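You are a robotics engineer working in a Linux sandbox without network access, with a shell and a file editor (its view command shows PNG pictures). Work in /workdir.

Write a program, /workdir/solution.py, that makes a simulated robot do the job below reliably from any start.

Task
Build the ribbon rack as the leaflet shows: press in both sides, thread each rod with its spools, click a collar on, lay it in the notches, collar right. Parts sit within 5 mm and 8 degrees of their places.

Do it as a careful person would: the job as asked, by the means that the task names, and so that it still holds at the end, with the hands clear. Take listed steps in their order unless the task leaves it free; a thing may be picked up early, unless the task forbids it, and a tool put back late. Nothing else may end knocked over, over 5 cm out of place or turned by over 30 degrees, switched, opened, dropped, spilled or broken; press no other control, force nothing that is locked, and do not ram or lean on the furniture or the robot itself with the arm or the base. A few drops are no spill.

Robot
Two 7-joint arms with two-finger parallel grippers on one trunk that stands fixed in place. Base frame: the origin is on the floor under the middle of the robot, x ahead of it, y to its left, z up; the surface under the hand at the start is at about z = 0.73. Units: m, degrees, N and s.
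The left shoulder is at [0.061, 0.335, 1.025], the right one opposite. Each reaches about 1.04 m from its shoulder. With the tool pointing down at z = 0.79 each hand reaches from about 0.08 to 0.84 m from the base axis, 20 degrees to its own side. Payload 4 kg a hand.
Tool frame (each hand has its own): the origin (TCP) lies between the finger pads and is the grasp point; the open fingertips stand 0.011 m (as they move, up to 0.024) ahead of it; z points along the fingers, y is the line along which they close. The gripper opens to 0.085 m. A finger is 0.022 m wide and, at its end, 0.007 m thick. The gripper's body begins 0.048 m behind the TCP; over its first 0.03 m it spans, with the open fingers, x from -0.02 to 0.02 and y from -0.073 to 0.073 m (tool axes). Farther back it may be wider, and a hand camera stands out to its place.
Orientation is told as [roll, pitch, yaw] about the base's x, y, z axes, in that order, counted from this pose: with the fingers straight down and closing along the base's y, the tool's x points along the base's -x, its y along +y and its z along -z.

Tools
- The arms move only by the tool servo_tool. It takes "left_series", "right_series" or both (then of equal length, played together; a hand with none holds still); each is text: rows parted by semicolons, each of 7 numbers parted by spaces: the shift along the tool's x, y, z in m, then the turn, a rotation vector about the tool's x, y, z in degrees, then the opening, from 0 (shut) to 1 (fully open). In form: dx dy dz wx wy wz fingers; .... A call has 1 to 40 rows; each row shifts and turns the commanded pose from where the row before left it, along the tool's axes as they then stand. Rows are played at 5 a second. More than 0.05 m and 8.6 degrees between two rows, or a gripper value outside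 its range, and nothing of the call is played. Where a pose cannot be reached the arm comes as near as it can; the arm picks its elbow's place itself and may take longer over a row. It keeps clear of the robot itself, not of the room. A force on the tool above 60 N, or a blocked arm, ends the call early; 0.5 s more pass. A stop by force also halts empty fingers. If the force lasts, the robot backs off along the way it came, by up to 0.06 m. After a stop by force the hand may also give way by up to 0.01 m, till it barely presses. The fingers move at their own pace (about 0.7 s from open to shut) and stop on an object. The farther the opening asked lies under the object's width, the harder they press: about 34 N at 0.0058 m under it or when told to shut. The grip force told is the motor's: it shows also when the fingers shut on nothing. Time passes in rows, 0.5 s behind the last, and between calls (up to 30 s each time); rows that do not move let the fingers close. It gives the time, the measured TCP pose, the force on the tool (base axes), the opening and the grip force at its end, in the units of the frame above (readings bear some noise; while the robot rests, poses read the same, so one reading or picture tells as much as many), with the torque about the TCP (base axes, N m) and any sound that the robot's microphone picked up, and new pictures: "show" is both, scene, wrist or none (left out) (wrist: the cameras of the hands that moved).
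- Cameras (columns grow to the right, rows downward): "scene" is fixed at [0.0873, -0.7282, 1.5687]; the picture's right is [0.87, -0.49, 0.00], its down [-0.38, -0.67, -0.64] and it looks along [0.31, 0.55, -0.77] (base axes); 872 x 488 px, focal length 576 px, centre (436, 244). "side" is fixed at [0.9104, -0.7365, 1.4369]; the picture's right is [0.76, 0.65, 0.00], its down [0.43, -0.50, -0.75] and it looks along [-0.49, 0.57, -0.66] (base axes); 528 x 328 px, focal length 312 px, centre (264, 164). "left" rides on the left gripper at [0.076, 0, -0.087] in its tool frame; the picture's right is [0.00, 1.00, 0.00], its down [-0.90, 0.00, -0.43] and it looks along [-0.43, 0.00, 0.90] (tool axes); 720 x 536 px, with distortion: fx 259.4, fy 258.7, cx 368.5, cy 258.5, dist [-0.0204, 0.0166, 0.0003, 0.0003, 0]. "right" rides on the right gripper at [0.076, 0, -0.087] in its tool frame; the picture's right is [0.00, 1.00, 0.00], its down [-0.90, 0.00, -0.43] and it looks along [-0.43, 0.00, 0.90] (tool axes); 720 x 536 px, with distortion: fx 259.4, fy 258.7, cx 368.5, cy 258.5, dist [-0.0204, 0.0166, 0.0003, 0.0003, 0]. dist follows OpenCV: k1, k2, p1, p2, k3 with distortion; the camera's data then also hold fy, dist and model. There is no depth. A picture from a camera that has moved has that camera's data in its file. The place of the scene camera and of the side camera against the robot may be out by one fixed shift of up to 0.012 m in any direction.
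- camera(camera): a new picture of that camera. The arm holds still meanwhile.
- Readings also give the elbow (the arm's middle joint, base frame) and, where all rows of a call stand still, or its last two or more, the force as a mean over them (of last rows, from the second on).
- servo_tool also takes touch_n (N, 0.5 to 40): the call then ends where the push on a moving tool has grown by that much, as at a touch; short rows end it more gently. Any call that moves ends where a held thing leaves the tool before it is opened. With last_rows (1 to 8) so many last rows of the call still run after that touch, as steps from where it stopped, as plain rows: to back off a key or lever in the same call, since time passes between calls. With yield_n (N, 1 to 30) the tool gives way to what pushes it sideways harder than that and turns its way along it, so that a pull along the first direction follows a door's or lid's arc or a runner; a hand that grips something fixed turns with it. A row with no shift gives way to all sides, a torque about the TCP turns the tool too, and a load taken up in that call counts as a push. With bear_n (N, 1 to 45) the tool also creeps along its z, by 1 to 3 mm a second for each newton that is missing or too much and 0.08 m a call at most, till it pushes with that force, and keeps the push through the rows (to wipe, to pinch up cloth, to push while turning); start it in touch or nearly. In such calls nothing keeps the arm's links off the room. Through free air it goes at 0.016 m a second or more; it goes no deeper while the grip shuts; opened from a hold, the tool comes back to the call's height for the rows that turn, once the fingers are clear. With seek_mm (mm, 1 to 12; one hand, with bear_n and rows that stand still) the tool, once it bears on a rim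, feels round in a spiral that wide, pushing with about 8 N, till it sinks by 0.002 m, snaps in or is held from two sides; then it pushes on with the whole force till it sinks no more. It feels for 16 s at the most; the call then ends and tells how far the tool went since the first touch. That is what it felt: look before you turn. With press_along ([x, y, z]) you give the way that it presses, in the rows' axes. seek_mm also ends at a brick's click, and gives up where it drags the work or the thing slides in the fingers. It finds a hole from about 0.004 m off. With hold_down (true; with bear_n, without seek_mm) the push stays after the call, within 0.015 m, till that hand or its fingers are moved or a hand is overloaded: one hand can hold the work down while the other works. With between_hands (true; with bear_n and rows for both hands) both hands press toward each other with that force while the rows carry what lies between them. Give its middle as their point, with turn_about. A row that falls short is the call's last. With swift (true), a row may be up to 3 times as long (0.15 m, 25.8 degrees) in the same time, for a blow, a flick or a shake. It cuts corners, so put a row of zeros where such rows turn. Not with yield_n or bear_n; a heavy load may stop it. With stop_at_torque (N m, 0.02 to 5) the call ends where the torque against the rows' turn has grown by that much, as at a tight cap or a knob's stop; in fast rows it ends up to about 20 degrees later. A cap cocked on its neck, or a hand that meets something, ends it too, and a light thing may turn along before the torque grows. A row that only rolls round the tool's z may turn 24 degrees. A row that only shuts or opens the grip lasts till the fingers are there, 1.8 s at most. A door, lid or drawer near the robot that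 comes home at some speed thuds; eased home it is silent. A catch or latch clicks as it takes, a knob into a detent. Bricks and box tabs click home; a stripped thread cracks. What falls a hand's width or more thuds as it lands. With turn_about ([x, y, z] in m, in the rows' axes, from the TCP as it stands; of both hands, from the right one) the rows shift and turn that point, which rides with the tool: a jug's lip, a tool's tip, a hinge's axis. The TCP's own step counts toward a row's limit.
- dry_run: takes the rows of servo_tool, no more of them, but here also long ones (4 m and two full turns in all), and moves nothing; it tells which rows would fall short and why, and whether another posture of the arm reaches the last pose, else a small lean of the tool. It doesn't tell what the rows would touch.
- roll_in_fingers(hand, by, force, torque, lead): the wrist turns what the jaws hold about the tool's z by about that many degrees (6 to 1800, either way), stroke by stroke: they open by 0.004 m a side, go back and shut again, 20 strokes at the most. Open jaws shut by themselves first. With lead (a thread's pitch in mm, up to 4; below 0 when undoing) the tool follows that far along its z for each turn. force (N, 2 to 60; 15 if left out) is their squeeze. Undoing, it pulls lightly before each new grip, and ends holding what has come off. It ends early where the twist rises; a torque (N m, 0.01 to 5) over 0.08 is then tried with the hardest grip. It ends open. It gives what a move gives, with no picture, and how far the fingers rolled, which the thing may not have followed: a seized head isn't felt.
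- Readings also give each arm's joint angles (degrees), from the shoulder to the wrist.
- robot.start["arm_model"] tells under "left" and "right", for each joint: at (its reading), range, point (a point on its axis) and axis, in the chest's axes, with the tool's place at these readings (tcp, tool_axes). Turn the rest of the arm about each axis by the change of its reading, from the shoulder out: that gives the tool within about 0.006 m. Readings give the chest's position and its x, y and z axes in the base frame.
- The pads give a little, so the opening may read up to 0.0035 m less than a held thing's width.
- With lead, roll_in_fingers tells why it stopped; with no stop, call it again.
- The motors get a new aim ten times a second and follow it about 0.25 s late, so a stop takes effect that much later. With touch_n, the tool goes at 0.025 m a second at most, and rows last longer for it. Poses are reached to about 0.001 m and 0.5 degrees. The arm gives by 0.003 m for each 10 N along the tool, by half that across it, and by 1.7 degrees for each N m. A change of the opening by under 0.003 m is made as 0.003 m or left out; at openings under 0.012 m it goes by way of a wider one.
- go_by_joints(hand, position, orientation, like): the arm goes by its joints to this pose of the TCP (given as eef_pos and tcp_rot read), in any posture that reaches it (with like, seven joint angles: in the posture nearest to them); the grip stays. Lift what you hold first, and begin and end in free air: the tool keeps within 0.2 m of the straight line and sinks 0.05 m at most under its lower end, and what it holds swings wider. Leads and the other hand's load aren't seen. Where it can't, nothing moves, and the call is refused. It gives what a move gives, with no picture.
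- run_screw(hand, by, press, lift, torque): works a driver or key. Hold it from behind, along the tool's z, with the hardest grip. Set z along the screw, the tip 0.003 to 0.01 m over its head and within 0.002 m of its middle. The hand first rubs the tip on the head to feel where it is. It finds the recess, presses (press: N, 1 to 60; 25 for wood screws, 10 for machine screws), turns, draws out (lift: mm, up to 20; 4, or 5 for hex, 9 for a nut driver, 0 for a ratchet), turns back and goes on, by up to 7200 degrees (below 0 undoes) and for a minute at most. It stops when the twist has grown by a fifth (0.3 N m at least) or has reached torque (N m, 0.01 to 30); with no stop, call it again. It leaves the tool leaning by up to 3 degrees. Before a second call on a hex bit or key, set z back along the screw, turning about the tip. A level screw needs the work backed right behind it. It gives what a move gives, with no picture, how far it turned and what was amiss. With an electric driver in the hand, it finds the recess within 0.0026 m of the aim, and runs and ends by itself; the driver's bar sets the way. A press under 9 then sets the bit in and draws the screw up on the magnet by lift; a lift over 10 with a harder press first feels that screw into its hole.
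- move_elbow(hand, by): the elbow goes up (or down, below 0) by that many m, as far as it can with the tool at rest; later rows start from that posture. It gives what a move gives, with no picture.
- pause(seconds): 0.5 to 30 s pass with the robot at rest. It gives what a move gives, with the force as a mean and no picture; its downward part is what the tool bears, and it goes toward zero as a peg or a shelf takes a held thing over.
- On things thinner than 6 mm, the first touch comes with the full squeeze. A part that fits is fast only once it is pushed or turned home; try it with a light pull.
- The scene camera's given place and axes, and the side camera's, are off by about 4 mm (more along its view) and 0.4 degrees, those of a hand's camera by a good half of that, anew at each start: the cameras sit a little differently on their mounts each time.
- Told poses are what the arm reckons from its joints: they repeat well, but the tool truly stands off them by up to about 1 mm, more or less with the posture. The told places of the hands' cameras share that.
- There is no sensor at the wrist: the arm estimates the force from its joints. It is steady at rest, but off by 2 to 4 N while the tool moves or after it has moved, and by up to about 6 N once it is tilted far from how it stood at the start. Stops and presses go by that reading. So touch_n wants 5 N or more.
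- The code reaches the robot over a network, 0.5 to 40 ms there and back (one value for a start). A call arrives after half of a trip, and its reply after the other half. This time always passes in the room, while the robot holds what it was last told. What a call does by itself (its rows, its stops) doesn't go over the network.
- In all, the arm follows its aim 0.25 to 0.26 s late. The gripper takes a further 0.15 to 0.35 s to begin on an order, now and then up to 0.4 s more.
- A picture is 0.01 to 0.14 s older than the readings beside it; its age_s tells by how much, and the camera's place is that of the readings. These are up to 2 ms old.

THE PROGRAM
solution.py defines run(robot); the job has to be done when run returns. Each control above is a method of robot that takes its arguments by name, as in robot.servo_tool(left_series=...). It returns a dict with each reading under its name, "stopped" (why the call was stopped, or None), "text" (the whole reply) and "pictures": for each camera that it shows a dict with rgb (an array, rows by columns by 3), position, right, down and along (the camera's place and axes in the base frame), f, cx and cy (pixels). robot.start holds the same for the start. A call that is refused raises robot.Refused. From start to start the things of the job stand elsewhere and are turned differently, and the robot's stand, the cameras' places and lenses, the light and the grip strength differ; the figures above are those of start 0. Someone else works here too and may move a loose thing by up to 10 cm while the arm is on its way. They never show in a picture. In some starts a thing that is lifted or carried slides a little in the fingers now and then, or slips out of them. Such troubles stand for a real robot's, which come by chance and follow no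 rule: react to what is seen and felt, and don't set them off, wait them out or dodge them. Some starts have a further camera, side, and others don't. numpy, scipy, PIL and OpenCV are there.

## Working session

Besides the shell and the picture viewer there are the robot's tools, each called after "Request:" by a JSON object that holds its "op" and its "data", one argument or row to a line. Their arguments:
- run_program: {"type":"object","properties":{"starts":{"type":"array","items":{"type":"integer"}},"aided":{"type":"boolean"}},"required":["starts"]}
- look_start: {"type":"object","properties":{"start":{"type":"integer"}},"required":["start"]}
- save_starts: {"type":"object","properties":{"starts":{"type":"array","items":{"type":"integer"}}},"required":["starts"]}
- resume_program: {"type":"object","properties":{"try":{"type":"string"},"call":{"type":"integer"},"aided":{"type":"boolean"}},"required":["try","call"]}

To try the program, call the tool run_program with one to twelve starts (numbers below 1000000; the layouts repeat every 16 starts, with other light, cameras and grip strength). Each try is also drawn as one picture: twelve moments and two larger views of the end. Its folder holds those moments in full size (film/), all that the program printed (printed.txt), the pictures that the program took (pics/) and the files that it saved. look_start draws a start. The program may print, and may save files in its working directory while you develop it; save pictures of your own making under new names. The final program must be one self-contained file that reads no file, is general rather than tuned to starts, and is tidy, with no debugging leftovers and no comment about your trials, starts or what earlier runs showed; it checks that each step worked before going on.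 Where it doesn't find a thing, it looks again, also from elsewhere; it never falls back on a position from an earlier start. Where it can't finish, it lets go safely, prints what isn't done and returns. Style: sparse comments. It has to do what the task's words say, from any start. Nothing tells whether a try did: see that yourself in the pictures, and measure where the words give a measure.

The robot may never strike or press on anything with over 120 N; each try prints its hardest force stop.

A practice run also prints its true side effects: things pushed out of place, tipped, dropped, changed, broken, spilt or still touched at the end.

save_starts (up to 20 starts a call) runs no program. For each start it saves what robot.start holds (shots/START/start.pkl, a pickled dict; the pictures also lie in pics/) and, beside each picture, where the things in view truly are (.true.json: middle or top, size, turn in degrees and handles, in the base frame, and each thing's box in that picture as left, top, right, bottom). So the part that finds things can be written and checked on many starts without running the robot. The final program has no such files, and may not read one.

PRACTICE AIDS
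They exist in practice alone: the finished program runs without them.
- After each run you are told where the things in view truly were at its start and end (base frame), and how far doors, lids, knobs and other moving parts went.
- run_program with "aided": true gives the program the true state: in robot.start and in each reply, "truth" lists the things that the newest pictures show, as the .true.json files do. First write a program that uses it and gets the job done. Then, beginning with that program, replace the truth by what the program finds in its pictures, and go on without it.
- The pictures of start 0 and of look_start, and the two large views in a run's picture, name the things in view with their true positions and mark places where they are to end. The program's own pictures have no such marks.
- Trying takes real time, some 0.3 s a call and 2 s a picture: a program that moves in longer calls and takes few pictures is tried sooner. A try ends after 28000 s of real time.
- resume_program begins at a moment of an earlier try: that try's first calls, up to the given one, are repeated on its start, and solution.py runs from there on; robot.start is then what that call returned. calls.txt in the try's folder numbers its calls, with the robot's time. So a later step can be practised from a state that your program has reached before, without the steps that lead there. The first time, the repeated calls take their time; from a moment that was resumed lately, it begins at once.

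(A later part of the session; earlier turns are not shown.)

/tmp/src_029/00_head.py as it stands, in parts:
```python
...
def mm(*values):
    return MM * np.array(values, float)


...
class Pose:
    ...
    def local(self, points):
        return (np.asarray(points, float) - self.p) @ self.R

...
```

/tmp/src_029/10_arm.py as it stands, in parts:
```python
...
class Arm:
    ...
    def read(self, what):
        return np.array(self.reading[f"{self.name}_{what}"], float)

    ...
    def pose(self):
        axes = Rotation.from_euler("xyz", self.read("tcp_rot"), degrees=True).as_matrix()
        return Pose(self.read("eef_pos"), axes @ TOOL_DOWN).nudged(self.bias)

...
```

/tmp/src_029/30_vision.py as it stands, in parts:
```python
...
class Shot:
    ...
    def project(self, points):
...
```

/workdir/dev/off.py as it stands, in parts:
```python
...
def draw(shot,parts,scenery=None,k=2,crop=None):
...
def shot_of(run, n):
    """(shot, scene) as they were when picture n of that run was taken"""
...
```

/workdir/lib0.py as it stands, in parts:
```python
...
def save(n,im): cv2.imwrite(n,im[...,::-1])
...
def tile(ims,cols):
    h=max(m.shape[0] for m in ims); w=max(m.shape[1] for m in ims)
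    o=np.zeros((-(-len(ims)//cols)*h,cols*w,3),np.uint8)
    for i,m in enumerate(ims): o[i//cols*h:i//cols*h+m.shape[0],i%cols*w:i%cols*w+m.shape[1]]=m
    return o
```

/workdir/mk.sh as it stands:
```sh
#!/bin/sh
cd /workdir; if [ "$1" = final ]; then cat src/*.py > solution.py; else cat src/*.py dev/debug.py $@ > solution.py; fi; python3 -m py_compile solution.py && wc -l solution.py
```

```bash
cd /workdir; cut -c1-150 runs/030_start80/log.txt | grep -v "  shot" | sed -n 1,40p
```

```text
 708.8 LOOK_AGAIN
 751.9   review 59/44 95/44 96/44 81/44 0/0 0/0 98/44 88/44 72/1844 67/1326 69/692 90/428 88/531 81/330 82/409 84/276 lost
 751.9   search rod (array([ -5.1, 136.2,  75.9]), array([-0., -0.,  1.]))
 751.9 CLICK_COLLAR rod
 764.2      right [ -5.  135.6 156.4] F [0.3 1.  0.4] gap 15.1 
 765.3      right [ -4.8 135.7 154.7] F [0.2 1.3 2.1] gap 15.1 
 766.5      right [ -4.6 136.  154.6] F [-0.7  0.8  5.2] gap 15.1 
 767.6      right [ -4.1 136.6 154.2] F [-1.3 -0.4  9.2] gap 15.1 
 768.7      right [ -4.1 136.8 154.1] F [-1.  -0.2 11.3] gap 15.1 
 769.9      right [ -4.5 136.6 153.1] F [-2.1 -0.3 13.8] gap 15.1  heard: snap
 771.0      right [ -4.7 135.8 153.2] F [-0.8  0.5  4.6] gap 15.1 
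 772.1      right [ -4.7 135.8 153.3] F [-0.7  0.8 -0.5] gap 15.1 
 772.1   press True
 773.7 LAY rod
 773.7   TAKE rod [ -5.1 136.2  75.9] 3.60 left az67 tilt69 cam-0.9 in part [ 5.6  9.8 74.1] open 66
 785.2   fit rod 59/252 moved [-1.3  0.7 -1.7] tilt 0.5
 805.7   fit base 68/145 moved [-1.6 -0.1 -1.3] tilt 0.1
 805.7   measure az205 tilt56 cam+0.2 hold [ 0.7 -0.1 -1. ] [ 0.1  1.2 -0.2] gap 49.7 supports 22/250 23/250 22/253 26/253 18/248 25/193 68/145
 810.0      left [ -5.   -1.9 103. ] F [1.1 3.9 1.5] gap 49.7 
 812.1      left [-4.8 -1.5 91.1] F [0.3 2.7 1.3] gap 49.7 
 813.9      left [-4.7 -2.  80. ] F [-0.2  2.1  0.6] gap 49.7 
 813.9   lower None
 817.1   fit rod 72/300 moved [-0.9  0.4 -0.2] tilt 90.3
 817.1 THREAD rod
 817.1   TAKE red spool [ -43.2 -237.3   11. ] 0.61 left az90 tilt38 cam+0.6 in part [-0.   3.7 11.7] open 66
 824.8   fit red spool 85/100 moved [-1.7  1.3 -0.3] tilt 0.0
 839.3   fit rod 72/90 moved [-0.5  1.2 -0.2] tilt 0.0
 839.3   measure az100 tilt38 cam+0.6 hold [-0.5  0.1  0.6] [ 0.  -0.4  0. ] gap 49.7 supports 95/95 95/95 63/87 85/85 41/92 47/86 72/90
 842.0      left [ 92.6 141.  177.6] F [0.7 3.5 0.3] gap 49.7 
 844.1      left [ 93.5 141.8 166.4] F [0.5 2.7 0.8] gap 49.7 
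 849.7      left [ 92.8 141.1  57.2] F [1.2 1.  0.4] gap 49.7 
 849.7   lower None
 854.0   fit rod 91/47 moved [ 0.1  0.2 -0.6] tilt 0.0
 854.0 THREAD rod
 854.0   TAKE gold spool [  92.  -359.2   11.4] 0.56 right az90 tilt38 cam+0.6 in part [ 0.   3.1 10.9] open 66
 862.9   fit gold spool 86/105 moved [ 0.4  1.2 -0.4] tilt 0.0
 873.6      right [  79.4 -199.3  110.7] F [-0.2  0.5 -3.6] gap 42.5 stopped in row 9 (right hand): the held thing left the tool; the commanded pose i
 873.6 TROUBLE thread the gold spool slipped out of the fingers
 873.6 LOOK_AGAIN
 930.3   review 0/0 76/44 82/44 97/44 69/44 81/44 79/44 93/44 74/1799 63/1329 66/1473 77/760 77/760 42/677 78/761 92/487 82/444 86/274 lost
```

View /workdir/runs/030_start80/film.png

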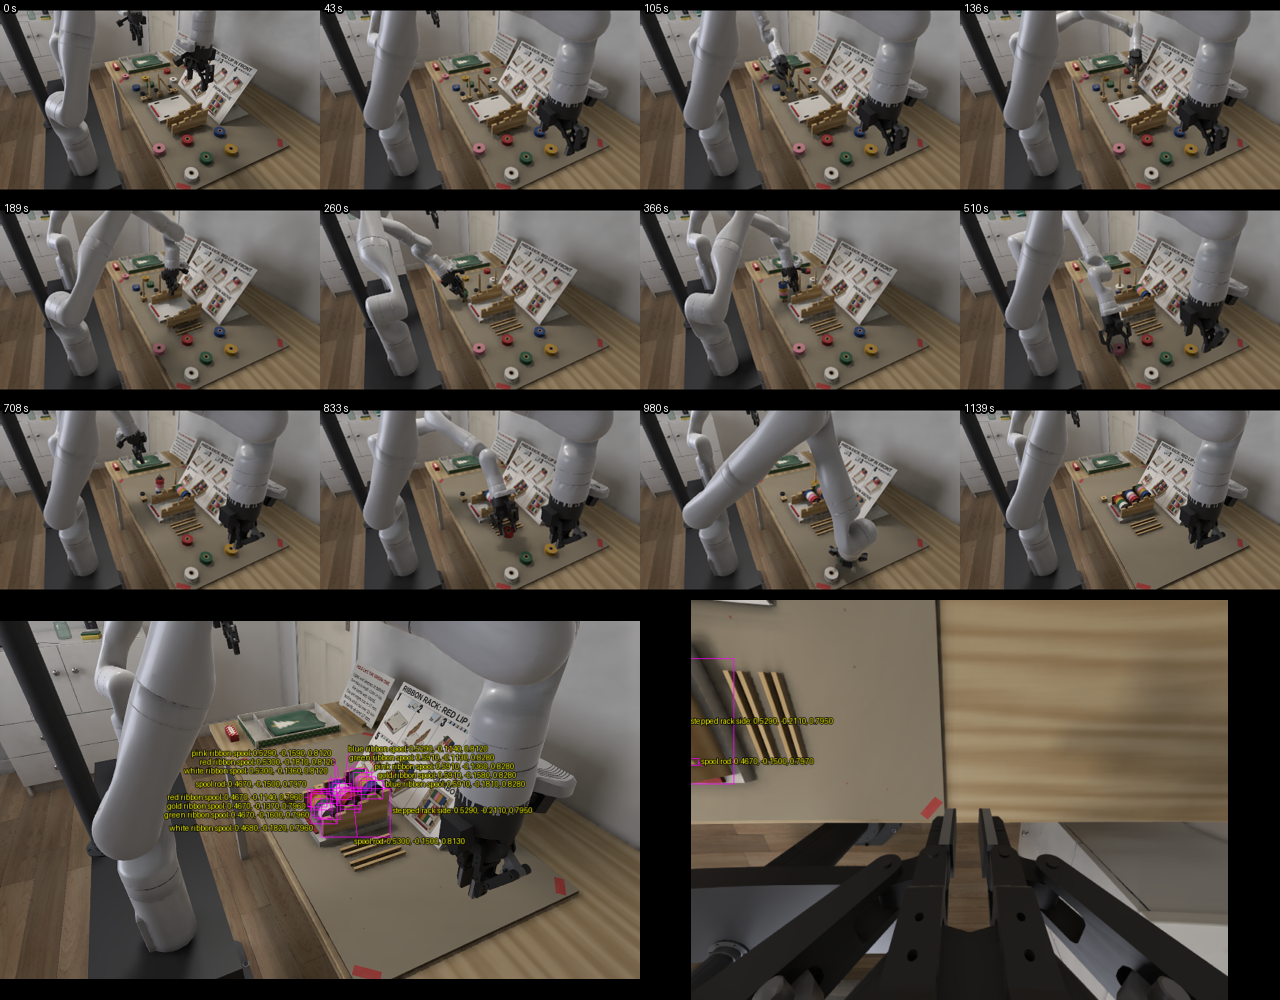

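```bash
cd /workdir; export OMP_NUM_THREADS=1 OPENBLAS_NUM_THREADS=1; cat > /tmp/a.py <<'E'
exec(open('/workdir/dev/off.py').read())
best=[]
for run,N in (('029_start80',100),('029_start86',70),('029_start90',60)):
  for n in range(N):
    try: s,W=shot_of(run,n)
    except Exception: break
    if not W.kit: continue
    c=W.kit@mm(300,330,140); q=s.pose.local(c); uv=s.project(c)
    if q[2]>0 and 100<uv[0]<620 and 80<uv[1]<300: best.append((q[2],run,n))
best.sort(); print(best[:6])
ims=[draw(shot_of(r,n)[0],[],k=1) for _,r,n in best[:2]]
s,W=shot_of('029_start80',1); ims.append(draw(s,[],k=1)); s,W=shot_of('029_start80',9); ims.append(draw(s,[],k=1))
save('/workdir/v/x.png',tile(ims,2))
E
python3 /tmp/a.py; python3 - <<'E'
from PIL import Image
im=Image.open('/workdir/start0/pics/000_scene.png'); print(im.size)
im.crop((440,20,720,240)).resize((1400,1100),Image.LANCZOS).save('/workdir/v/y.png')
E
```

```text
[(np.float64(0.3831942620060537), '029_start80', 76), (np.float64(0.38860141115131996), '029_start80', 74), (np.float64(0.41430106324591526), '029_start86', 11), (np.float64(0.4191498098571476), '029_start80', 77), (np.float64(0.4191612540881771), '029_start86', 12), (np.float64(0.4817855790942525), '029_start86', 25)]
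(872, 488)
```

View /workdir/v/x.png

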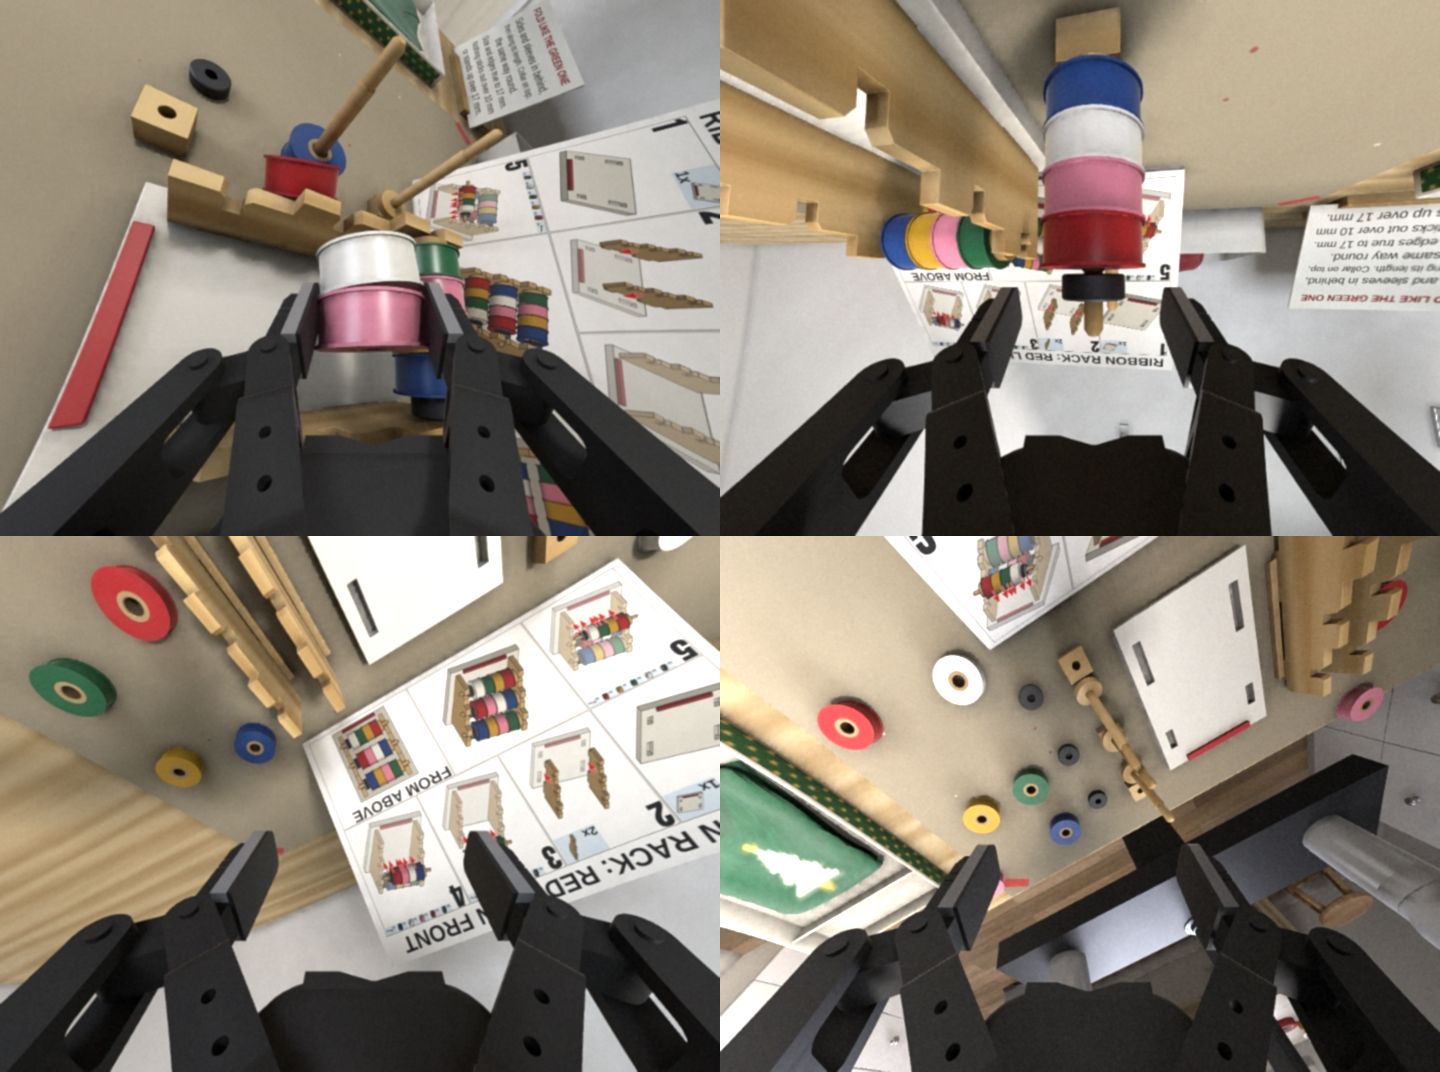

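```bash
cd /workdir; export OMP_NUM_THREADS=1 OPENBLAS_NUM_THREADS=1; ./mk.sh; rm -rf /tmp/src_031; cp -r src /tmp/src_031; cat dev/sum.sh; awk 'length>120' src/*.py | wc -l
```

```text
2306 solution.py
#!/bin/sh
# short view of a run's log
grep -v "   shot \|    fit \|   fit \|  measure\|^ *[0-9.]*      \|lower None\|press True" /workdir/runs/$1/log.txt | cut -c1-${2:-190}
0
```

Request:
{"op": "run_program", "data": {
  "starts": [96,97,98,100,101,104,105,107,109,110]
}}

```text
start 96: the program ran to its end; ended at 1184 s after 648 calls; force stops 0; side effects: none; picture: runs/031_start96/film.png
truly, at the start (base frame, m): spool rod middle [0.455, -0.018, 0.811], turned 141.0 degrees; red ribbon spool middle [0.481, -0.388, 0.75], turned -80.0 degrees; gold ribbon spool middle [0.514, 0.205, 0.75], turned -90.0 degrees; green ribbon spool middle [0.499, -0.501, 0.75], turned -68.0 degrees; white ribbon spool middle [0.67, 0.106, 0.75], turned -86.0 degrees; spool rod middle [0.515, -0.015, 0.816], turned -90.0 degrees; blue ribbon spool middle [0.419, 0.12, 0.75], turned -90.0 degrees; white ribbon spool middle [0.407, -0.539, 0.75], turned 93.0 degrees; pink ribbon spool middle [0.399, 0.287, 0.75], turned 99.0 degrees; red ribbon spool middle [0.691, 0.238, 0.75], turned 144.0 degrees; spool rod middle [0.559, -0.014, 0.802], turned 135.0 degrees; green ribbon spool middle [0.514, 0.12, 0.75], turned -90.0 degrees; pink ribbon spool middle [0.348, -0.382, 0.75], turned 157.0 degrees; gold ribbon spool middle [0.616, -0.51, 0.75], turned -109.0 degrees; blue ribbon spool middle [0.641, -0.407, 0.75], turned 169.0 degrees; stepped rack side middle [0.529, -0.275, 0.787], turned -90.0 degrees
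truly, at the end (base frame, m): spool rod middle [0.59, -0.149, 0.829], turned 0.0 degrees; red ribbon spool middle [0.467, -0.114, 0.796], turned 0.0 degrees; gold ribbon spool middle [0.591, -0.158, 0.828], turned 0.0 degrees; green ribbon spool middle [0.467, -0.159, 0.796], turned 0.0 degrees; white ribbon spool middle [0.529, -0.137, 0.812], turned 0.0 degrees; spool rod middle [0.529, -0.149, 0.813], turned 0.0 degrees; blue ribbon spool middle [0.529, -0.114, 0.812], turned 0.0 degrees; white ribbon spool middle [0.467, -0.181, 0.796], turned 180.0 degrees; pink ribbon spool middle [0.59, -0.136, 0.828], turned 0.0 degrees; red ribbon spool middle [0.529, -0.181, 0.812], turned 180.0 degrees; spool rod middle [0.467, -0.15, 0.797], turned 180.0 degrees; green ribbon spool middle [0.59, -0.114, 0.828], turned 0.0 degrees; pink ribbon spool middle [0.529, -0.159, 0.812], turned 180.0 degrees; gold ribbon spool middle [0.467, -0.137, 0.796], turned -180.0 degrees; blue ribbon spool middle [0.591, -0.181, 0.828], turned 0.0 degrees; stepped rack side middle [0.528, -0.21, 0.795], turned -90.0 degrees
OK ['758:the gold spool slipped out of the fingers', '868:the green spool slipped out of the fingers', '987:the white spool slipped out of the fingers']

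start 97: the program ran to its end; ended at 917 s after 485 calls; force stops 0; side effects: none; picture: runs/031_start97/film.png
truly, at the start (base frame, m): spool rod middle [0.401, 0.08, 0.811], turned -26.0 degrees; red ribbon spool middle [0.439, -0.31, 0.75], turned 85.0 degrees; gold ribbon spool middle [0.464, 0.305, 0.75], turned -90.0 degrees; green ribbon spool middle [0.442, -0.483, 0.75], turned -22.0 degrees; white ribbon spool middle [0.536, 0.231, 0.75], turned 11.0 degrees; spool rod middle [0.469, 0.085, 0.815], turned -90.0 degrees; blue ribbon spool middle [0.369, 0.22, 0.75], turned -90.0 degrees; white ribbon spool middle [0.299, -0.452, 0.75], turned 173.0 degrees; pink ribbon spool middle [0.391, 0.296, 0.75], turned -177.0 degrees; red ribbon spool middle [0.658, 0.272, 0.75], turned -37.0 degrees; spool rod middle [0.637, 0.095, 0.796], turned -93.0 degrees; green ribbon spool middle [0.464, 0.22, 0.75], turned -90.0 degrees; pink ribbon spool middle [0.344, -0.336, 0.75], turned -168.0 degrees; gold ribbon spool middle [0.572, -0.453, 0.75], turned 44.0 degrees; blue ribbon spool middle [0.6, -0.341, 0.75], turned -125.0 degrees; stepped rack side middle [0.479, -0.175, 0.787], turned -90.0 degrees
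truly, at the end (base frame, m): spool rod middle [0.542, -0.05, 0.829], turned -180.0 degrees; red ribbon spool middle [0.418, -0.015, 0.796], turned -180.0 degrees; gold ribbon spool middle [0.418, -0.038, 0.796], turned 0.0 degrees; green ribbon spool middle [0.418, -0.06, 0.796], turned 0.0 degrees; white ribbon spool middle [0.48, -0.038, 0.812], turned 0.0 degrees; spool rod middle [0.481, -0.051, 0.813], turned 0.0 degrees; blue ribbon spool middle [0.542, -0.081, 0.828], turned 0.0 degrees; white ribbon spool middle [0.418, -0.082, 0.796], turned -180.0 degrees; pink ribbon spool middle [0.542, -0.037, 0.828], turned 0.0 degrees; red ribbon spool middle [0.48, -0.082, 0.812], turned 0.0 degrees; spool rod middle [0.418, -0.05, 0.797], turned -180.0 degrees; green ribbon spool middle [0.542, -0.014, 0.828], turned 0.0 degrees; pink ribbon spool middle [0.481, -0.06, 0.812], turned -180.0 degrees; gold ribbon spool middle [0.542, -0.059, 0.828], turned -180.0 degrees; blue ribbon spool middle [0.481, -0.015, 0.812], turned 0.0 degrees; stepped rack side middle [0.48, 0.012, 0.795], turned -90.0 degrees
OK []

start 98: the program ran to its end; ended at 1197 s after 658 calls; force stops 0; side effects: none; picture: runs/031_start98/film.png
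truly, at the start (base frame, m): spool rod middle [0.421, 0.278, 0.764], turned 44.0 degrees; red ribbon spool middle [0.514, -0.2, 0.75], turned -90.0 degrees; gold ribbon spool middle [0.514, 0.405, 0.75], turned -90.0 degrees; green ribbon spool middle [0.506, -0.357, 0.75], turned 81.0 degrees; white ribbon spool middle [0.613, 0.365, 0.75], turned 167.0 degrees; spool rod middle [0.611, 0.219, 0.751], turned -62.0 degrees; blue ribbon spool middle [0.426, 0.314, 0.75], turned -128.0 degrees; white ribbon spool middle [0.371, -0.327, 0.75], turned 49.0 degrees; pink ribbon spool middle [0.418, 0.481, 0.75], turned 124.0 degrees; red ribbon spool middle [0.689, 0.415, 0.75], turned -26.0 degrees; spool rod middle [0.619, 0.185, 0.815], turned -91.0 degrees; green ribbon spool middle [0.514, 0.32, 0.75], turned -90.0 degrees; pink ribbon spool middle [0.366, -0.191, 0.75], turned 117.0 degrees; gold ribbon spool middle [0.62, -0.331, 0.75], turned -55.0 degrees; blue ribbon spool middle [0.586, -0.23, 0.75], turned -111.0 degrees; stepped rack side middle [0.529, -0.075, 0.787], turned -90.0 degrees
truly, at the end (base frame, m): spool rod middle [0.591, 0.05, 0.829], turned 0.0 degrees; red ribbon spool middle [0.466, 0.086, 0.796], turned 0.0 degrees; gold ribbon spool middle [0.466, 0.064, 0.796], turned 1.0 degrees; green ribbon spool middle [0.466, 0.041, 0.796], turned -180.0 degrees; white ribbon spool middle [0.529, 0.063, 0.812], turned -180.0 degrees; spool rod middle [0.529, 0.051, 0.813], turned 0.0 degrees; blue ribbon spool middle [0.529, 0.085, 0.812], turned 0.0 degrees; white ribbon spool middle [0.466, 0.019, 0.796], turned -180.0 degrees; pink ribbon spool middle [0.529, 0.041, 0.812], turned -180.0 degrees; red ribbon spool middle [0.529, 0.019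, 0.812], turned 0.0 degrees; spool rod middle [0.466, 0.051, 0.797], turned 0.0 degrees; green ribbon spool middle [0.591, 0.086, 0.828], turned 0.0 degrees; pink ribbon spool middle [0.591, 0.063, 0.828], turned -180.0 degrees; gold ribbon spool middle [0.591, 0.041, 0.828], turned 0.0 degrees; blue ribbon spool middle [0.591, 0.019, 0.828], turned 0.0 degrees; stepped rack side middle [0.528, -0.01, 0.795], turned -90.0 degrees
OK ['87:the left arm fell short', '614:the blue spool is not where it should be', '959:the green spool slipped out of the fingers']

start 100: the program ran to its end; ended at 814 s after 457 calls; force stops 0; side effects: none; picture: runs/031_start100/film.png
truly, at the start (base frame, m): spool rod middle [0.469, 0.085, 0.815], turned -90.0 degrees; red ribbon spool middle [0.543, -0.385, 0.75], turned 146.0 degrees; gold ribbon spool middle [0.564, 0.305, 0.75], turned -90.0 degrees; green ribbon spool middle [0.617, -0.46, 0.75], turned 85.0 degrees; white ribbon spool middle [0.687, 0.225, 0.75], turned 83.0 degrees; spool rod middle [0.569, 0.085, 0.815], turned -90.0 degrees; blue ribbon spool middle [0.469, 0.22, 0.75], turned -90.0 degrees; white ribbon spool middle [0.454, -0.467, 0.75], turned 38.0 degrees; pink ribbon spool middle [0.481, 0.371, 0.75], turned 67.0 degrees; red ribbon spool middle [0.695, 0.388, 0.75], turned -35.0 degrees; spool rod middle [0.669, 0.085, 0.815], turned -90.0 degrees; green ribbon spool middle [0.564, 0.22, 0.75], turned -90.0 degrees; pink ribbon spool middle [0.434, -0.313, 0.75], turned 121.0 degrees; gold ribbon spool middle [0.716, -0.416, 0.75], turned 141.0 degrees; blue ribbon spool middle [0.659, -0.3, 0.75], turned -90.0 degrees; stepped rack side middle [0.579, -0.175,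 0.787], turned -90.0 degrees
truly, at the end (base frame, m): spool rod middle [0.642, -0.049, 0.829], turned -180.0 degrees; red ribbon spool middle [0.518, -0.015, 0.796], turned -180.0 degrees; gold ribbon spool middle [0.518, -0.037, 0.796], turned -180.0 degrees; green ribbon spool middle [0.642, -0.013, 0.828], turned 0.0 degrees; white ribbon spool middle [0.581, -0.037, 0.812], turned -180.0 degrees; spool rod middle [0.581, -0.05, 0.813], turned 0.0 degrees; blue ribbon spool middle [0.581, -0.014, 0.812], turned 0.0 degrees; white ribbon spool middle [0.519, -0.082, 0.796], turned 0.0 degrees; pink ribbon spool middle [0.642, -0.036, 0.828], turned -180.0 degrees; red ribbon spool middle [0.581, -0.082, 0.812], turned 0.0 degrees; spool rod middle [0.519, -0.05, 0.797], turned 0.0 degrees; green ribbon spool middle [0.519, -0.06, 0.796], turned -180.0 degrees; pink ribbon spool middle [0.581, -0.059, 0.812], turned 180.0 degrees; gold ribbon spool middle [0.643, -0.058, 0.828], turned 0.0 degrees; blue ribbon spool middle [0.643, -0.081, 0.828], turned -180.0 degrees; stepped rack side middle [0.58, 0.012, 0.795], turned -90.0 degrees
OK []

start 101: the program ran to its end; ended at 1075 s after 595 calls; force stops 0; side effects: none; picture: runs/031_start101/film.png
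truly, at the start (base frame, m): spool rod middle [0.57, -0.042, 0.751], turned 85.0 degrees; red ribbon spool middle [0.564, -0.4, 0.75], turned -90.0 degrees; gold ribbon spool middle [0.564, 0.205, 0.75], turned -90.0 degrees; green ribbon spool middle [0.541, -0.51, 0.75], turned -89.0 degrees; white ribbon spool middle [0.733, 0.117, 0.75], turned -65.0 degrees; spool rod middle [0.569, -0.015, 0.815], turned -90.0 degrees; blue ribbon spool middle [0.469, 0.12, 0.75], turned -90.0 degrees; white ribbon spool middle [0.468, -0.537, 0.75], turned -28.0 degrees; pink ribbon spool middle [0.492, 0.203, 0.75], turned 0.0 degrees; red ribbon spool middle [0.692, 0.287, 0.75], turned 106.0 degrees; spool rod middle [0.669, -0.015, 0.815], turned -90.0 degrees; green ribbon spool middle [0.564, 0.12, 0.75], turned -90.0 degrees; pink ribbon spool middle [0.469, -0.4, 0.75], turned -90.0 degrees; gold ribbon spool middle [0.655, -0.45, 0.75], turned -136.0 degrees; blue ribbon spool middle [0.764, -0.427, 0.75], turned -21.0 degrees; stepped rack side middle [0.579, -0.275, 0.787], turned -90.0 degrees
truly, at the end (base frame, m): spool rod middle [0.642, -0.149, 0.829], turned 180.0 degrees; red ribbon spool middle [0.518, -0.114, 0.796], turned 0.0 degrees; gold ribbon spool middle [0.642, -0.159, 0.828], turned 0.0 degrees; green ribbon spool middle [0.518, -0.159, 0.796], turned 0.0 degrees; white ribbon spool middle [0.58, -0.136, 0.812], turned -180.0 degrees; spool rod middle [0.58, -0.149, 0.813], turned 180.0 degrees; blue ribbon spool middle [0.642, -0.181, 0.828], turned 0.0 degrees; white ribbon spool middle [0.518, -0.181, 0.796], turned 0.0 degrees; pink ribbon spool middle [0.642, -0.136, 0.828], turned -180.0 degrees; red ribbon spool middle [0.58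, -0.181, 0.812], turned 0.0 degrees; spool rod middle [0.518, -0.149, 0.797], turned 0.0 degrees; green ribbon spool middle [0.642, -0.114, 0.828], turned 0.0 degrees; pink ribbon spool middle [0.579, -0.159, 0.812], turned 180.0 degrees; gold ribbon spool middle [0.518, -0.137, 0.796], turned 0.0 degrees; blue ribbon spool middle [0.58, -0.114, 0.812], turned 0.0 degrees; stepped rack side middle [0.579, -0.087, 0.795], turned -90.0 degrees
OK ['333:the blue spool is not where it should be', '598:the red spool slipped out of the fingers', '850:the green spool slipped out of the fingers']

start 104: the program ran to its end; ended at 872 s after 477 calls; force stops 0; side effects: none; picture: runs/031_start104/film.png
truly, at the start (base frame, m): spool rod middle [0.565, 0.102, 0.758], turned -112.0 degrees; red ribbon spool middle [0.564, -0.25, 0.75], turned -90.0 degrees; gold ribbon spool middle [0.564, 0.355, 0.75], turned -90.0 degrees; green ribbon spool middle [0.558, -0.376, 0.75], turned -169.0 degrees; white ribbon spool middle [0.703, 0.285, 0.75], turned 96.0 degrees; spool rod middle [0.569, 0.135, 0.815], turned -89.0 degrees; blue ribbon spool middle [0.469, 0.27, 0.75], turned -90.0 degrees; white ribbon spool middle [0.433, -0.324, 0.75], turned 117.0 degrees; pink ribbon spool middle [0.435, 0.343, 0.75], turned 35.0 degrees; red ribbon spool middle [0.733, 0.356, 0.75], turned 89.0 degrees; spool rod middle [0.669, 0.135, 0.815], turned -90.0 degrees; green ribbon spool middle [0.563, 0.257, 0.75], turned -7.0 degrees; pink ribbon spool middle [0.434, -0.244, 0.75], turned 11.0 degrees; gold ribbon spool middle [0.635, -0.404, 0.75], turned -74.0 degrees; blue ribbon spool middle [0.691, -0.242, 0.75], turned 1.0 degrees; stepped rack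 side middle [0.579, -0.125, 0.787], turned -90.0 degrees
truly, at the end (base frame, m): spool rod middle [0.642, 0.0, 0.829], turned 180.0 degrees; red ribbon spool middle [0.519, 0.038, 0.796], turned 0.0 degrees; gold ribbon spool middle [0.519, 0.015, 0.796], turned -180.0 degrees; green ribbon spool middle [0.642, 0.035, 0.828], turned 0.0 degrees; white ribbon spool middle [0.58, 0.013, 0.812], turned 179.0 degrees; spool rod middle [0.58, 0.001, 0.813], turned -1.0 degrees; blue ribbon spool middle [0.58, 0.036, 0.812], turned -1.0 degrees; white ribbon spool middle [0.518, -0.03, 0.796], turned 180.0 degrees; pink ribbon spool middle [0.642, 0.013, 0.828], turned 180.0 degrees; red ribbon spool middle [0.58, -0.031, 0.812], turned 179.0 degrees; spool rod middle [0.519, 0.002, 0.797], turned 0.0 degrees; green ribbon spool middle [0.519, -0.007, 0.796], turned -1.0 degrees; pink ribbon spool middle [0.58, -0.009, 0.812], turned -1.0 degrees; gold ribbon spool middle [0.642, -0.009, 0.828], turned 180.0 degrees; blue ribbon spool middle [0.642, -0.032, 0.828], turned 180.0 degrees; stepped rack side middle [0.58, 0.063, 0.795], turned -90.0 degrees
OK []

start 105: the program ran to its end; ended at 929 s after 505 calls; force stops 0; side effects: none; picture: runs/031_start105/film.png
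truly, at the start (base frame, m): spool rod middle [0.511, 0.288, 0.751], turned 156.0 degrees; red ribbon spool middle [0.617, -0.216, 0.75], turned -160.0 degrees; gold ribbon spool middle [0.614, 0.405, 0.75], turned -90.0 degrees; green ribbon spool middle [0.645, -0.358, 0.75], turned 129.0 degrees; white ribbon spool middle [0.727, 0.356, 0.75], turned 101.0 degrees; spool rod middle [0.619, 0.185, 0.815], turned -89.0 degrees; blue ribbon spool middle [0.491, 0.327, 0.75], turned 12.0 degrees; white ribbon spool middle [0.555, -0.383, 0.75], turned 32.0 degrees; pink ribbon spool middle [0.519, 0.405, 0.75], turned -90.0 degrees; red ribbon spool middle [0.708, 0.444, 0.75], turned 55.0 degrees; spool rod middle [0.634, 0.229, 0.751], turned 76.0 degrees; green ribbon spool middle [0.614, 0.32, 0.75], turned -90.0 degrees; pink ribbon spool middle [0.519, -0.2, 0.75], turned -90.0 degrees; gold ribbon spool middle [0.768, -0.344, 0.75], turned -50.0 degrees; blue ribbon spool middle [0.799, -0.209, 0.75], turned 46.0 degrees; stepped rack side middle [0.629, -0.075, 0.787], turned -90.0 degrees
truly, at the end (base frame, m): spool rod middle [0.568, 0.051, 0.797], turned 180.0 degrees; red ribbon spool middle [0.568, 0.086, 0.796], turned 180.0 degrees; gold ribbon spool middle [0.692, 0.042, 0.828], turned 0.0 degrees; green ribbon spool middle [0.692, 0.087, 0.828], turned 0.0 degrees; white ribbon spool middle [0.63, 0.063, 0.812], turned 180.0 degrees; spool rod middle [0.63, 0.05, 0.813], turned 0.0 degrees; blue ribbon spool middle [0.63, 0.085, 0.812], turned 0.0 degrees; white ribbon spool middle [0.568, 0.019, 0.796], turned 180.0 degrees; pink ribbon spool middle [0.63, 0.041, 0.812], turned 0.0 degrees; red ribbon spool middle [0.63, 0.019, 0.812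], turned -1.0 degrees; spool rod middle [0.692, 0.051, 0.829], turned 180.0 degrees; green ribbon spool middle [0.568, 0.042, 0.796], turned 180.0 degrees; pink ribbon spool middle [0.692, 0.063, 0.828], turned 0.0 degrees; gold ribbon spool middle [0.568, 0.064, 0.796], turned 0.0 degrees; blue ribbon spool middle [0.692, 0.02, 0.828], turned 180.0 degrees; stepped rack side middle [0.63, 0.113, 0.795], turned -90.0 degrees
OK []

start 107: the program ran to its end; ended at 838 s after 464 calls; force stops 0; side effects: none; picture: runs/031_start107/film.png
truly, at the start (base frame, m): spool rod middle [0.469, 0.035, 0.815], turned -90.0 degrees; red ribbon spool middle [0.541, -0.338, 0.75], turned 157.0 degrees; gold ribbon spool middle [0.564, 0.255, 0.75], turned -90.0 degrees; green ribbon spool middle [0.553, -0.447, 0.75], turned -33.0 degrees; white ribbon spool middle [0.659, 0.17, 0.75], turned -90.0 degrees; spool rod middle [0.569, 0.035, 0.815], turned -90.0 degrees; blue ribbon spool middle [0.489, 0.188, 0.75], turned -99.0 degrees; white ribbon spool middle [0.435, -0.516, 0.75], turned 11.0 degrees; pink ribbon spool middle [0.469, 0.255, 0.75], turned -90.0 degrees; red ribbon spool middle [0.71, 0.344, 0.749], turned -159.0 degrees; spool rod middle [0.636, 0.04, 0.811], turned -93.0 degrees; green ribbon spool middle [0.564, 0.17, 0.75], turned -90.0 degrees; pink ribbon spool middle [0.435, -0.409, 0.75], turned 16.0 degrees; gold ribbon spool middle [0.688, -0.448, 0.75], turned 122.0 degrees; blue ribbon spool middle [0.633, -0.355, 0.75], turned -135.0 degrees; stepped rack side middle [0.579, -0.225, 0.787], turned -90.0 degrees
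truly, at the end (base frame, m): spool rod middle [0.643, -0.099, 0.829], turned 0.0 degrees; red ribbon spool middle [0.519, -0.063, 0.796], turned 180.0 degrees; gold ribbon spool middle [0.519, -0.085, 0.796], turned 0.0 degrees; green ribbon spool middle [0.519, -0.108, 0.796], turned 0.0 degrees; white ribbon spool middle [0.581, -0.088, 0.812], turned 0.0 degrees; spool rod middle [0.581, -0.101, 0.813], turned 0.0 degrees; blue ribbon spool middle [0.581, -0.065, 0.812], turned 0.0 degrees; white ribbon spool middle [0.519, -0.13, 0.796], turned 180.0 degrees; pink ribbon spool middle [0.642, -0.087, 0.828], turned 0.0 degrees; red ribbon spool middle [0.581, -0.132, 0.812], turned 180.0 degrees; spool rod middle [0.519, -0.099, 0.797], turned 0.0 degrees; green ribbon spool middle [0.643, -0.064, 0.828], turned 0.0 degrees; pink ribbon spool middle [0.581, -0.11, 0.812], turned 180.0 degrees; gold ribbon spool middle [0.642, -0.109, 0.828], turned 0.0 degrees; blue ribbon spool middle [0.642, -0.131, 0.828], turned 0.0 degrees; stepped rack side middle [0.581, -0.038, 0.795], turned -90.0 degrees
OK []

start 109: the program ran to its end; ended at 884 s after 492 calls; force stops 0; side effects: none; picture: runs/031_start109/film.png
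truly, at the start (base frame, m): spool rod middle [0.511, 0.018, 0.811], turned 65.0 degrees; red ribbon spool middle [0.564, -0.35, 0.75], turned -90.0 degrees; gold ribbon spool middle [0.564, 0.255, 0.75], turned -90.0 degrees; green ribbon spool middle [0.541, -0.426, 0.75], turned -124.0 degrees; white ribbon spool middle [0.74, 0.197, 0.75], turned -136.0 degrees; spool rod middle [0.569, 0.035, 0.815], turned -90.0 degrees; blue ribbon spool middle [0.469, 0.17, 0.75], turned -90.0 degrees; white ribbon spool middle [0.419, -0.463, 0.75], turned -19.0 degrees; pink ribbon spool middle [0.466, 0.348, 0.748], turned -174.0 degrees; red ribbon spool middle [0.703, 0.331, 0.75], turned -142.0 degrees; spool rod middle [0.669, 0.035, 0.815], turned -90.0 degrees; green ribbon spool middle [0.564, 0.17, 0.75], turned -90.0 degrees; pink ribbon spool middle [0.438, -0.332, 0.75], turned -157.0 degrees; gold ribbon spool middle [0.64, -0.419, 0.75], turned 15.0 degrees; blue ribbon spool middle [0.659, -0.35, 0.75], turned -90.0 degrees; stepped rack side middle [0.579, -0.225, 0.787], turned -90.0 degrees
truly, at the end (base frame, m): spool rod middle [0.641, -0.101, 0.829], turned 180.0 degrees; red ribbon spool middle [0.517, -0.064, 0.796], turned 0.0 degrees; gold ribbon spool middle [0.517, -0.086, 0.796], turned 0.0 degrees; green ribbon spool middle [0.517, -0.109, 0.796], turned 0.0 degrees; white ribbon spool middle [0.579, -0.088, 0.812], turned 180.0 degrees; spool rod middle [0.579, -0.101, 0.813], turned 0.0 degrees; blue ribbon spool middle [0.579, -0.065, 0.812], turned 0.0 degrees; white ribbon spool middle [0.517, -0.131, 0.796], turned 0.0 degrees; pink ribbon spool middle [0.641, -0.088, 0.828], turned 0.0 degrees; red ribbon spool middle [0.579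, -0.132, 0.812], turned 180.0 degrees; spool rod middle [0.517, -0.1, 0.797], turned 0.0 degrees; green ribbon spool middle [0.641, -0.065, 0.828], turned 0.0 degrees; pink ribbon spool middle [0.579, -0.11, 0.812], turned -1.0 degrees; gold ribbon spool middle [0.641, -0.11, 0.828], turned 180.0 degrees; blue ribbon spool middle [0.641, -0.132, 0.828], turned 180.0 degrees; stepped rack side middle [0.579, -0.038, 0.795], turned -90.0 degrees
OK []

start 110: the program ran to its end; ended at 914 s after 483 calls; force stops 0; side effects: none; picture: runs/031_start110/film.png
truly, at the start (base frame, m): spool rod middle [0.446, -0.081, 0.765], turned -138.0 degrees; red ribbon spool middle [0.464, -0.4, 0.75], turned -90.0 degrees; gold ribbon spool middle [0.461, 0.229, 0.75], turned 10.0 degrees; green ribbon spool middle [0.445, -0.561, 0.75], turned 136.0 degrees; white ribbon spool middle [0.668, 0.126, 0.75], turned -178.0 degrees; spool rod middle [0.469, -0.014, 0.815], turned -91.0 degrees; blue ribbon spool middle [0.369, 0.12, 0.75], turned -90.0 degrees; white ribbon spool middle [0.298, -0.474, 0.75], turned -117.0 degrees; pink ribbon spool middle [0.369, 0.205, 0.75], turned -90.0 degrees; red ribbon spool middle [0.565, 0.28, 0.75], turned -123.0 degrees; spool rod middle [0.475, -0.041, 0.766], turned -40.0 degrees; green ribbon spool middle [0.464, 0.12, 0.75], turned -90.0 degrees; pink ribbon spool middle [0.355, -0.386, 0.75], turned -69.0 degrees; gold ribbon spool middle [0.558, -0.57, 0.75], turned -178.0 degrees; blue ribbon spool middle [0.581, -0.393, 0.75], turned -75.0 degrees; stepped rack side middle [0.479, -0.275, 0.787], turned -90.0 degrees
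truly, at the end (base frame, m): spool rod middle [0.418, -0.149, 0.797], turned 0.0 degrees; red ribbon spool middle [0.418, -0.114, 0.796], turned 0.0 degrees; gold ribbon spool middle [0.542, -0.159, 0.828], turned 180.0 degrees; green ribbon spool middle [0.418, -0.159, 0.796], turned 180.0 degrees; white ribbon spool middle [0.48, -0.136, 0.812], turned -180.0 degrees; spool rod middle [0.48, -0.149, 0.813], turned 0.0 degrees; blue ribbon spool middle [0.542, -0.182, 0.828], turned 0.0 degrees; white ribbon spool middle [0.418, -0.181, 0.796], turned -180.0 degrees; pink ribbon spool middle [0.542, -0.137, 0.828], turned 0.0 degrees; red ribbon spool middle [0.48, -0.181, 0.812], turned -180.0 degrees; spool rod middle [0.542, -0.15, 0.829], turned 0.0 degrees; green ribbon spool middle [0.542, -0.114, 0.828], turned 0.0 degrees; pink ribbon spool middle [0.48, -0.159, 0.812], turned 0.0 degrees; gold ribbon spool middle [0.418, -0.136, 0.796], turned -179.0 degrees; blue ribbon spool middle [0.48, -0.114, 0.812], turned 0.0 degrees; stepped rack side middle [0.479, -0.088, 0.795], turned -90.0 degrees
OK []
```

```bash
cd /workdir; diff -r src /tmp/src_031 && echo same; wc -l solution.py; for s in 98 101; do echo == $s; grep -B4 -A3 -E "TROUBLE.*(fell short|not where)" runs/031_start$s/log.txt | cut -c1-210; done; echo; for s in 96 97 98 100 101 104 105 107 109 110; do echo $s $(grep -c "stopped in row" runs/031_start$s/log.txt) $(grep -c "heard: snap" runs/031_start$s/log.txt) $(grep -c thud runs/031_start$s/log.txt) $(grep -c BUG runs/031_start$s/log.txt) $(tail -1 runs/031_start$s/log.txt); done
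```

```text
same
2306 solution.py
== 98
  87.0   swing: it found no way there; nothing moved
  87.0   dry: left hand would fall short: row 4, 5, 6, 7 (row 4: joint 1, 6 at its end (1 is at the shoulder); short by 0.017 m and 9.0 degrees; another posture of the arm reaches the last pose) of 7
  87.0   dry: left hand would fall short: row 4, 5, 6, 7 (row 4: joint 1, 6 at its end (1 is at the shoulder); short by 0.014 m and 8.0 degrees; another posture of the arm reaches the last pose) of 7
  87.0   dry: left hand would fall short: row 4, 5, 6, 7 (row 4: joint 1, 6 at its end (1 is at the shoulder); short by 0.011 m and 7.0 degrees; another posture of the arm reaches the last pose) of 7
  87.0 TROUBLE stand the left arm fell short
  87.0 PUT_AWAY <<run_path>.Arm object at 0x7fa3a89db380>
  87.0   dry: left hand would fall short: row 4, 5, 6, 7 (row 4: joint 1, 6 at its end (1 is at the shoulder); short by 0.019 m and 10.0 degrees; another posture of the arm reaches the last pose) of 7
  87.0   dry: left hand would fall short: row 4, 5, 6, 7 (row 4: joint 1, 6 at its end (1 is at the shoulder); short by 0.014 m and 8.0 degrees; another posture of the arm reaches the last pose) of 7
--
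 603.9   TAKE blue spool [-98.8 265.6   9.3] 0.61 right az270 tilt29 cam+0.5 in part [ 0.  -4.  13.9] open 66
 614.9   shot 52 right bias [ 0.4 -0.5 -0.3] j [ 52.  55.  -1.  68.  29.  36. -58.]
 614.9   fit blue spool 12/92 moved [0. 0. 0.] tilt 0.0
 614.9   take failed: ['[ 66.   -1.3 112.7] F[-0.7 -0.4  1.7] g50.1', '[65.8 -1.8 99.7] F[-0.7 -0.6  2.9] g50.1', '[65.8 -1.7 99.8] F[-0.7 -1.5  2.8] g54.9', '[ 66.2  -1.8 149.9] F[-1.4 -0.7  0.8] g54.9', '[-59
 614.9 TROUBLE thread the blue spool is not where it should be
 614.9 LOOK_AGAIN
 620.7   shot 53 right bias [ 0.3 -0.4 -0.3] j [  5.  39.  11.  65.  12.  89. -95.]
 624.2   shot 54 right bias [ 0.8  0.  -0.6] j [   5.   14.  -10.  104.    2.   52. -152.]
== 101
 330.5   TAKE blue spool [-106.4  271.1    8.4] 0.23 right az330 tilt37 cam+0.6 in part [ 4.8 -2.8 14.1] open 66
 333.5   shot 31 right bias [ 0.7  0.  -0.6] j [  15.   78.  -62.   44.  -23.   86. -101.]
 333.5   fit blue spool 19/105 moved [0. 0. 0.] tilt 0.0
 333.5   take failed: ['[-102.7  131.4  178.2] F[ 1.9  0.1 -2.1] g49.6', '[-101.9  130.7  168. ] F[-0.2 -2.6 -3.4] g49.6', '[-102.1  130.3  102.1] F[ 2.1 -0.1 -3.2] g49.6', '[-102.2  130.3  102.1] F[ 2.  -0.2 -
 333.5 TROUBLE thread the blue spool is not where it should be
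 333.5 LOOK_AGAIN
 339.3   shot 32 right bias [ 0.8  0.2 -0.3] j [-29.  46. -35.  56. -24.  93. -45.]
 342.6   shot 33 right bias [ 0.8 -0.1 -0.4] j [ -75.   32.  -72.  105.  -21.   50. -105.]

96 7 5 1 0 1183.6 END [] cpu 120
97 2 5 0 0 916.5 END [] cpu 72
98 3 5 0 0 1197.1 END [] cpu 167
100 0 5 0 0 814.3 END [] cpu 59
101 2 5 1 0 1074.5 END [] cpu 109
104 0 5 0 0 871.6 END [] cpu 78
105 4 5 0 0 929.3 END [] cpu 67
107 0 5 0 0 838.5 END [] cpu 67
109 2 5 0 0 883.9 END [] cpu 66
110 0 5 0 0 913.5 END [] cpu 71
```

```bash
cd /workdir; grep -h "search blue" runs/031_start98/log.txt runs/031_start101/log.txt | cut -c1-120; sed -n '/STAND/,/PRESS_SIDE/p' runs/031_start98/log.txt | cut -c1-135 | grep -v "^ *[0-9.]*      " | sed -n 1,48p
```

```text
 649.5   search blue spool (array([-33.6, 300.4,   9.2]), array([-0.,  0.,  1.]))
 376.1   search blue spool (array([ -8.6, 283.7,   8.4]), array([-0.,  0.,  1.]))
  42.6 STAND 2
  42.6   TAKE rod [-104.   229.6   24.5] 1.49 left az88 tilt10 cam+0.2 in part [ -2.8 -13.8  69.1] open 27
  75.4   shot 10 left bias [-0.8 -0.7 -0. ] j [-134.  -44.  114.  121.   44.   44.   47.]
  75.4   fit rod 75/140 moved [ 0.3  0.6 -0.1] tilt 81.1
  83.5   dry: left hand would fall short: row 4, 5, 6 (row 4: joint 1, 6 at its end (1 is at the shoulder); short by 0.02 m and 18.0 de
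  83.5   dry: left hand would fall short: row 4, 5, 6 (row 4: joint 1, 6 at its end (1 is at the shoulder); short by 0.022 m and 14.0 d
  83.5   dry: left hand would fall short: row 4, 5, 6 (row 4: joint 1, 6 at its end (1 is at the shoulder); short by 0.016 m and 11.0 d
  87.0   SWING left [-118.  -32.   89.  102.   23.   74.   58.] [-59.  41.   0.  91.  47. 104.  35.]
  87.0   swing: it found no way there; nothing moved
  87.0   SWING left [-118.  -32.   89.  102.   23.   74.   58.] [  0.   8.   0. 102. -11.  71.  96.]
  87.0   swing: it found no way there; nothing moved
  87.0   SWING left [-118.  -32.   89.  102.   23.   74.   58.] [-9. 20.  0. 84.  0. 75. -9.]
  87.0   swing: it found no way there; nothing moved
  87.0   SWING left [-118.  -32.   89.  102.   23.   74.   58.] [-9. 20.  0. 84.  0. 75. 81.]
  87.0   swing: it found no way there; nothing moved
  87.0   SWING left [-118.  -32.   89.  102.   23.   74.   58.] [ -9.  20.   0.  84.   0.  75. -99.]
  87.0   swing: it found no way there; nothing moved
  87.0   dry: left hand would fall short: row 4, 5, 6, 7 (row 4: joint 1, 6 at its end (1 is at the shoulder); short by 0.017 m and 9.0
  87.0   dry: left hand would fall short: row 4, 5, 6, 7 (row 4: joint 1, 6 at its end (1 is at the shoulder); short by 0.014 m and 8.0
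  87.0   dry: left hand would fall short: row 4, 5, 6, 7 (row 4: joint 1, 6 at its end (1 is at the shoulder); short by 0.011 m and 7.0
  87.0 TROUBLE stand the left arm fell short
  87.0 PUT_AWAY <<run_path>.Arm object at 0x7fa3a89db380>
  87.0   dry: left hand would fall short: row 4, 5, 6, 7 (row 4: joint 1, 6 at its end (1 is at the shoulder); short by 0.019 m and 10.
  87.0   dry: left hand would fall short: row 4, 5, 6, 7 (row 4: joint 1, 6 at its end (1 is at the shoulder); short by 0.014 m and 8.0
  87.0   dry: left hand would fall short: row 4, 5, 6, 7 (row 4: joint 1, 6 at its end (1 is at the shoulder); short by 0.011 m and 7.0
  89.1   SWING left [-118.  -31.   90.  102.   23.   74.   59.] [-70.  28.   0. 118.  61.  85.  31.]
  89.1   swing: it found no way there; nothing moved
  89.1   SWING left [-118.  -31.   90.  102.   23.   74.   59.] [  0.   8.   0. 102. -11.  71.  96.]
  89.1   swing: it found no way there; nothing moved
  89.1   SWING left [-118.  -31.   90.  102.   23.   74.   59.] [-9. 20.  0. 84.  0. 75. -9.]
  89.1   swing: it found no way there; nothing moved
  89.1   SWING left [-118.  -31.   90.  102.   23.   74.   59.] [-9. 20.  0. 84.  0. 75. 81.]
  89.1   swing: it found no way there; nothing moved
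  89.1   SWING left [-118.  -31.   90.  102.   23.   74.   59.] [ -9.  20.   0.  84.   0.  75. -99.]
  89.1   swing: it found no way there; nothing moved
  89.1   dry: left hand would fall short: row 4, 5, 6, 7 (row 4: joint 1, 6 at its end (1 is at the shoulder); short by 0.019 m and 10.
  89.1   dry: left hand would fall short: row 4, 5, 6, 7 (row 4: joint 1, 6 at its end (1 is at the shoulder); short by 0.014 m and 8.0
  89.1   dry: left hand would fall short: row 4, 5, 6, 7 (row 4: joint 1, 6 at its end (1 is at the shoulder); short by 0.011 m and 7.0
  89.1   dry: left hand would fall short: row 7, 8, 9 (row 7: joint 1 at its end (1 is at the shoulder); short by 0.076 m and 6.0 degre
  89.1   dry: left hand would fall short: row 7, 8, 9 (row 7: joint 1 at its end (1 is at the shoulder); short by 0.077 m and 6.0 degre
  89.1   dry: left hand would fall short: row 6, 7, 8, 9 (row 6: joint 1 at its end (1 is at the shoulder); short by 0.008 m and 0.0 de
  91.8   SWING left [-118.  -32.   89.  102.   23.   74.   59.] [-49.  41.   0.  56. -18.  65.  46.]
  91.8   swing: it found no way there; nothing moved
  91.8   SWING left [-118.  -32.   89.  102.   23.   74.   59.] [  0.   8.   0. 102. -11.  71.  96.]
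  91.8   swing: it found no way there; nothing moved
  91.8   SWING left [-118.  -32.   89.  102.   23.   74.   59.] [-9. 20.  0. 84.  0. 75. -9.]
  91.8   swing: it found no way there; nothing moved
  91.8   SWING left [-118.  -32.   89.  102.   23.   74.   59.] [-9. 20.  0. 84.  0. 75. 81.]
```

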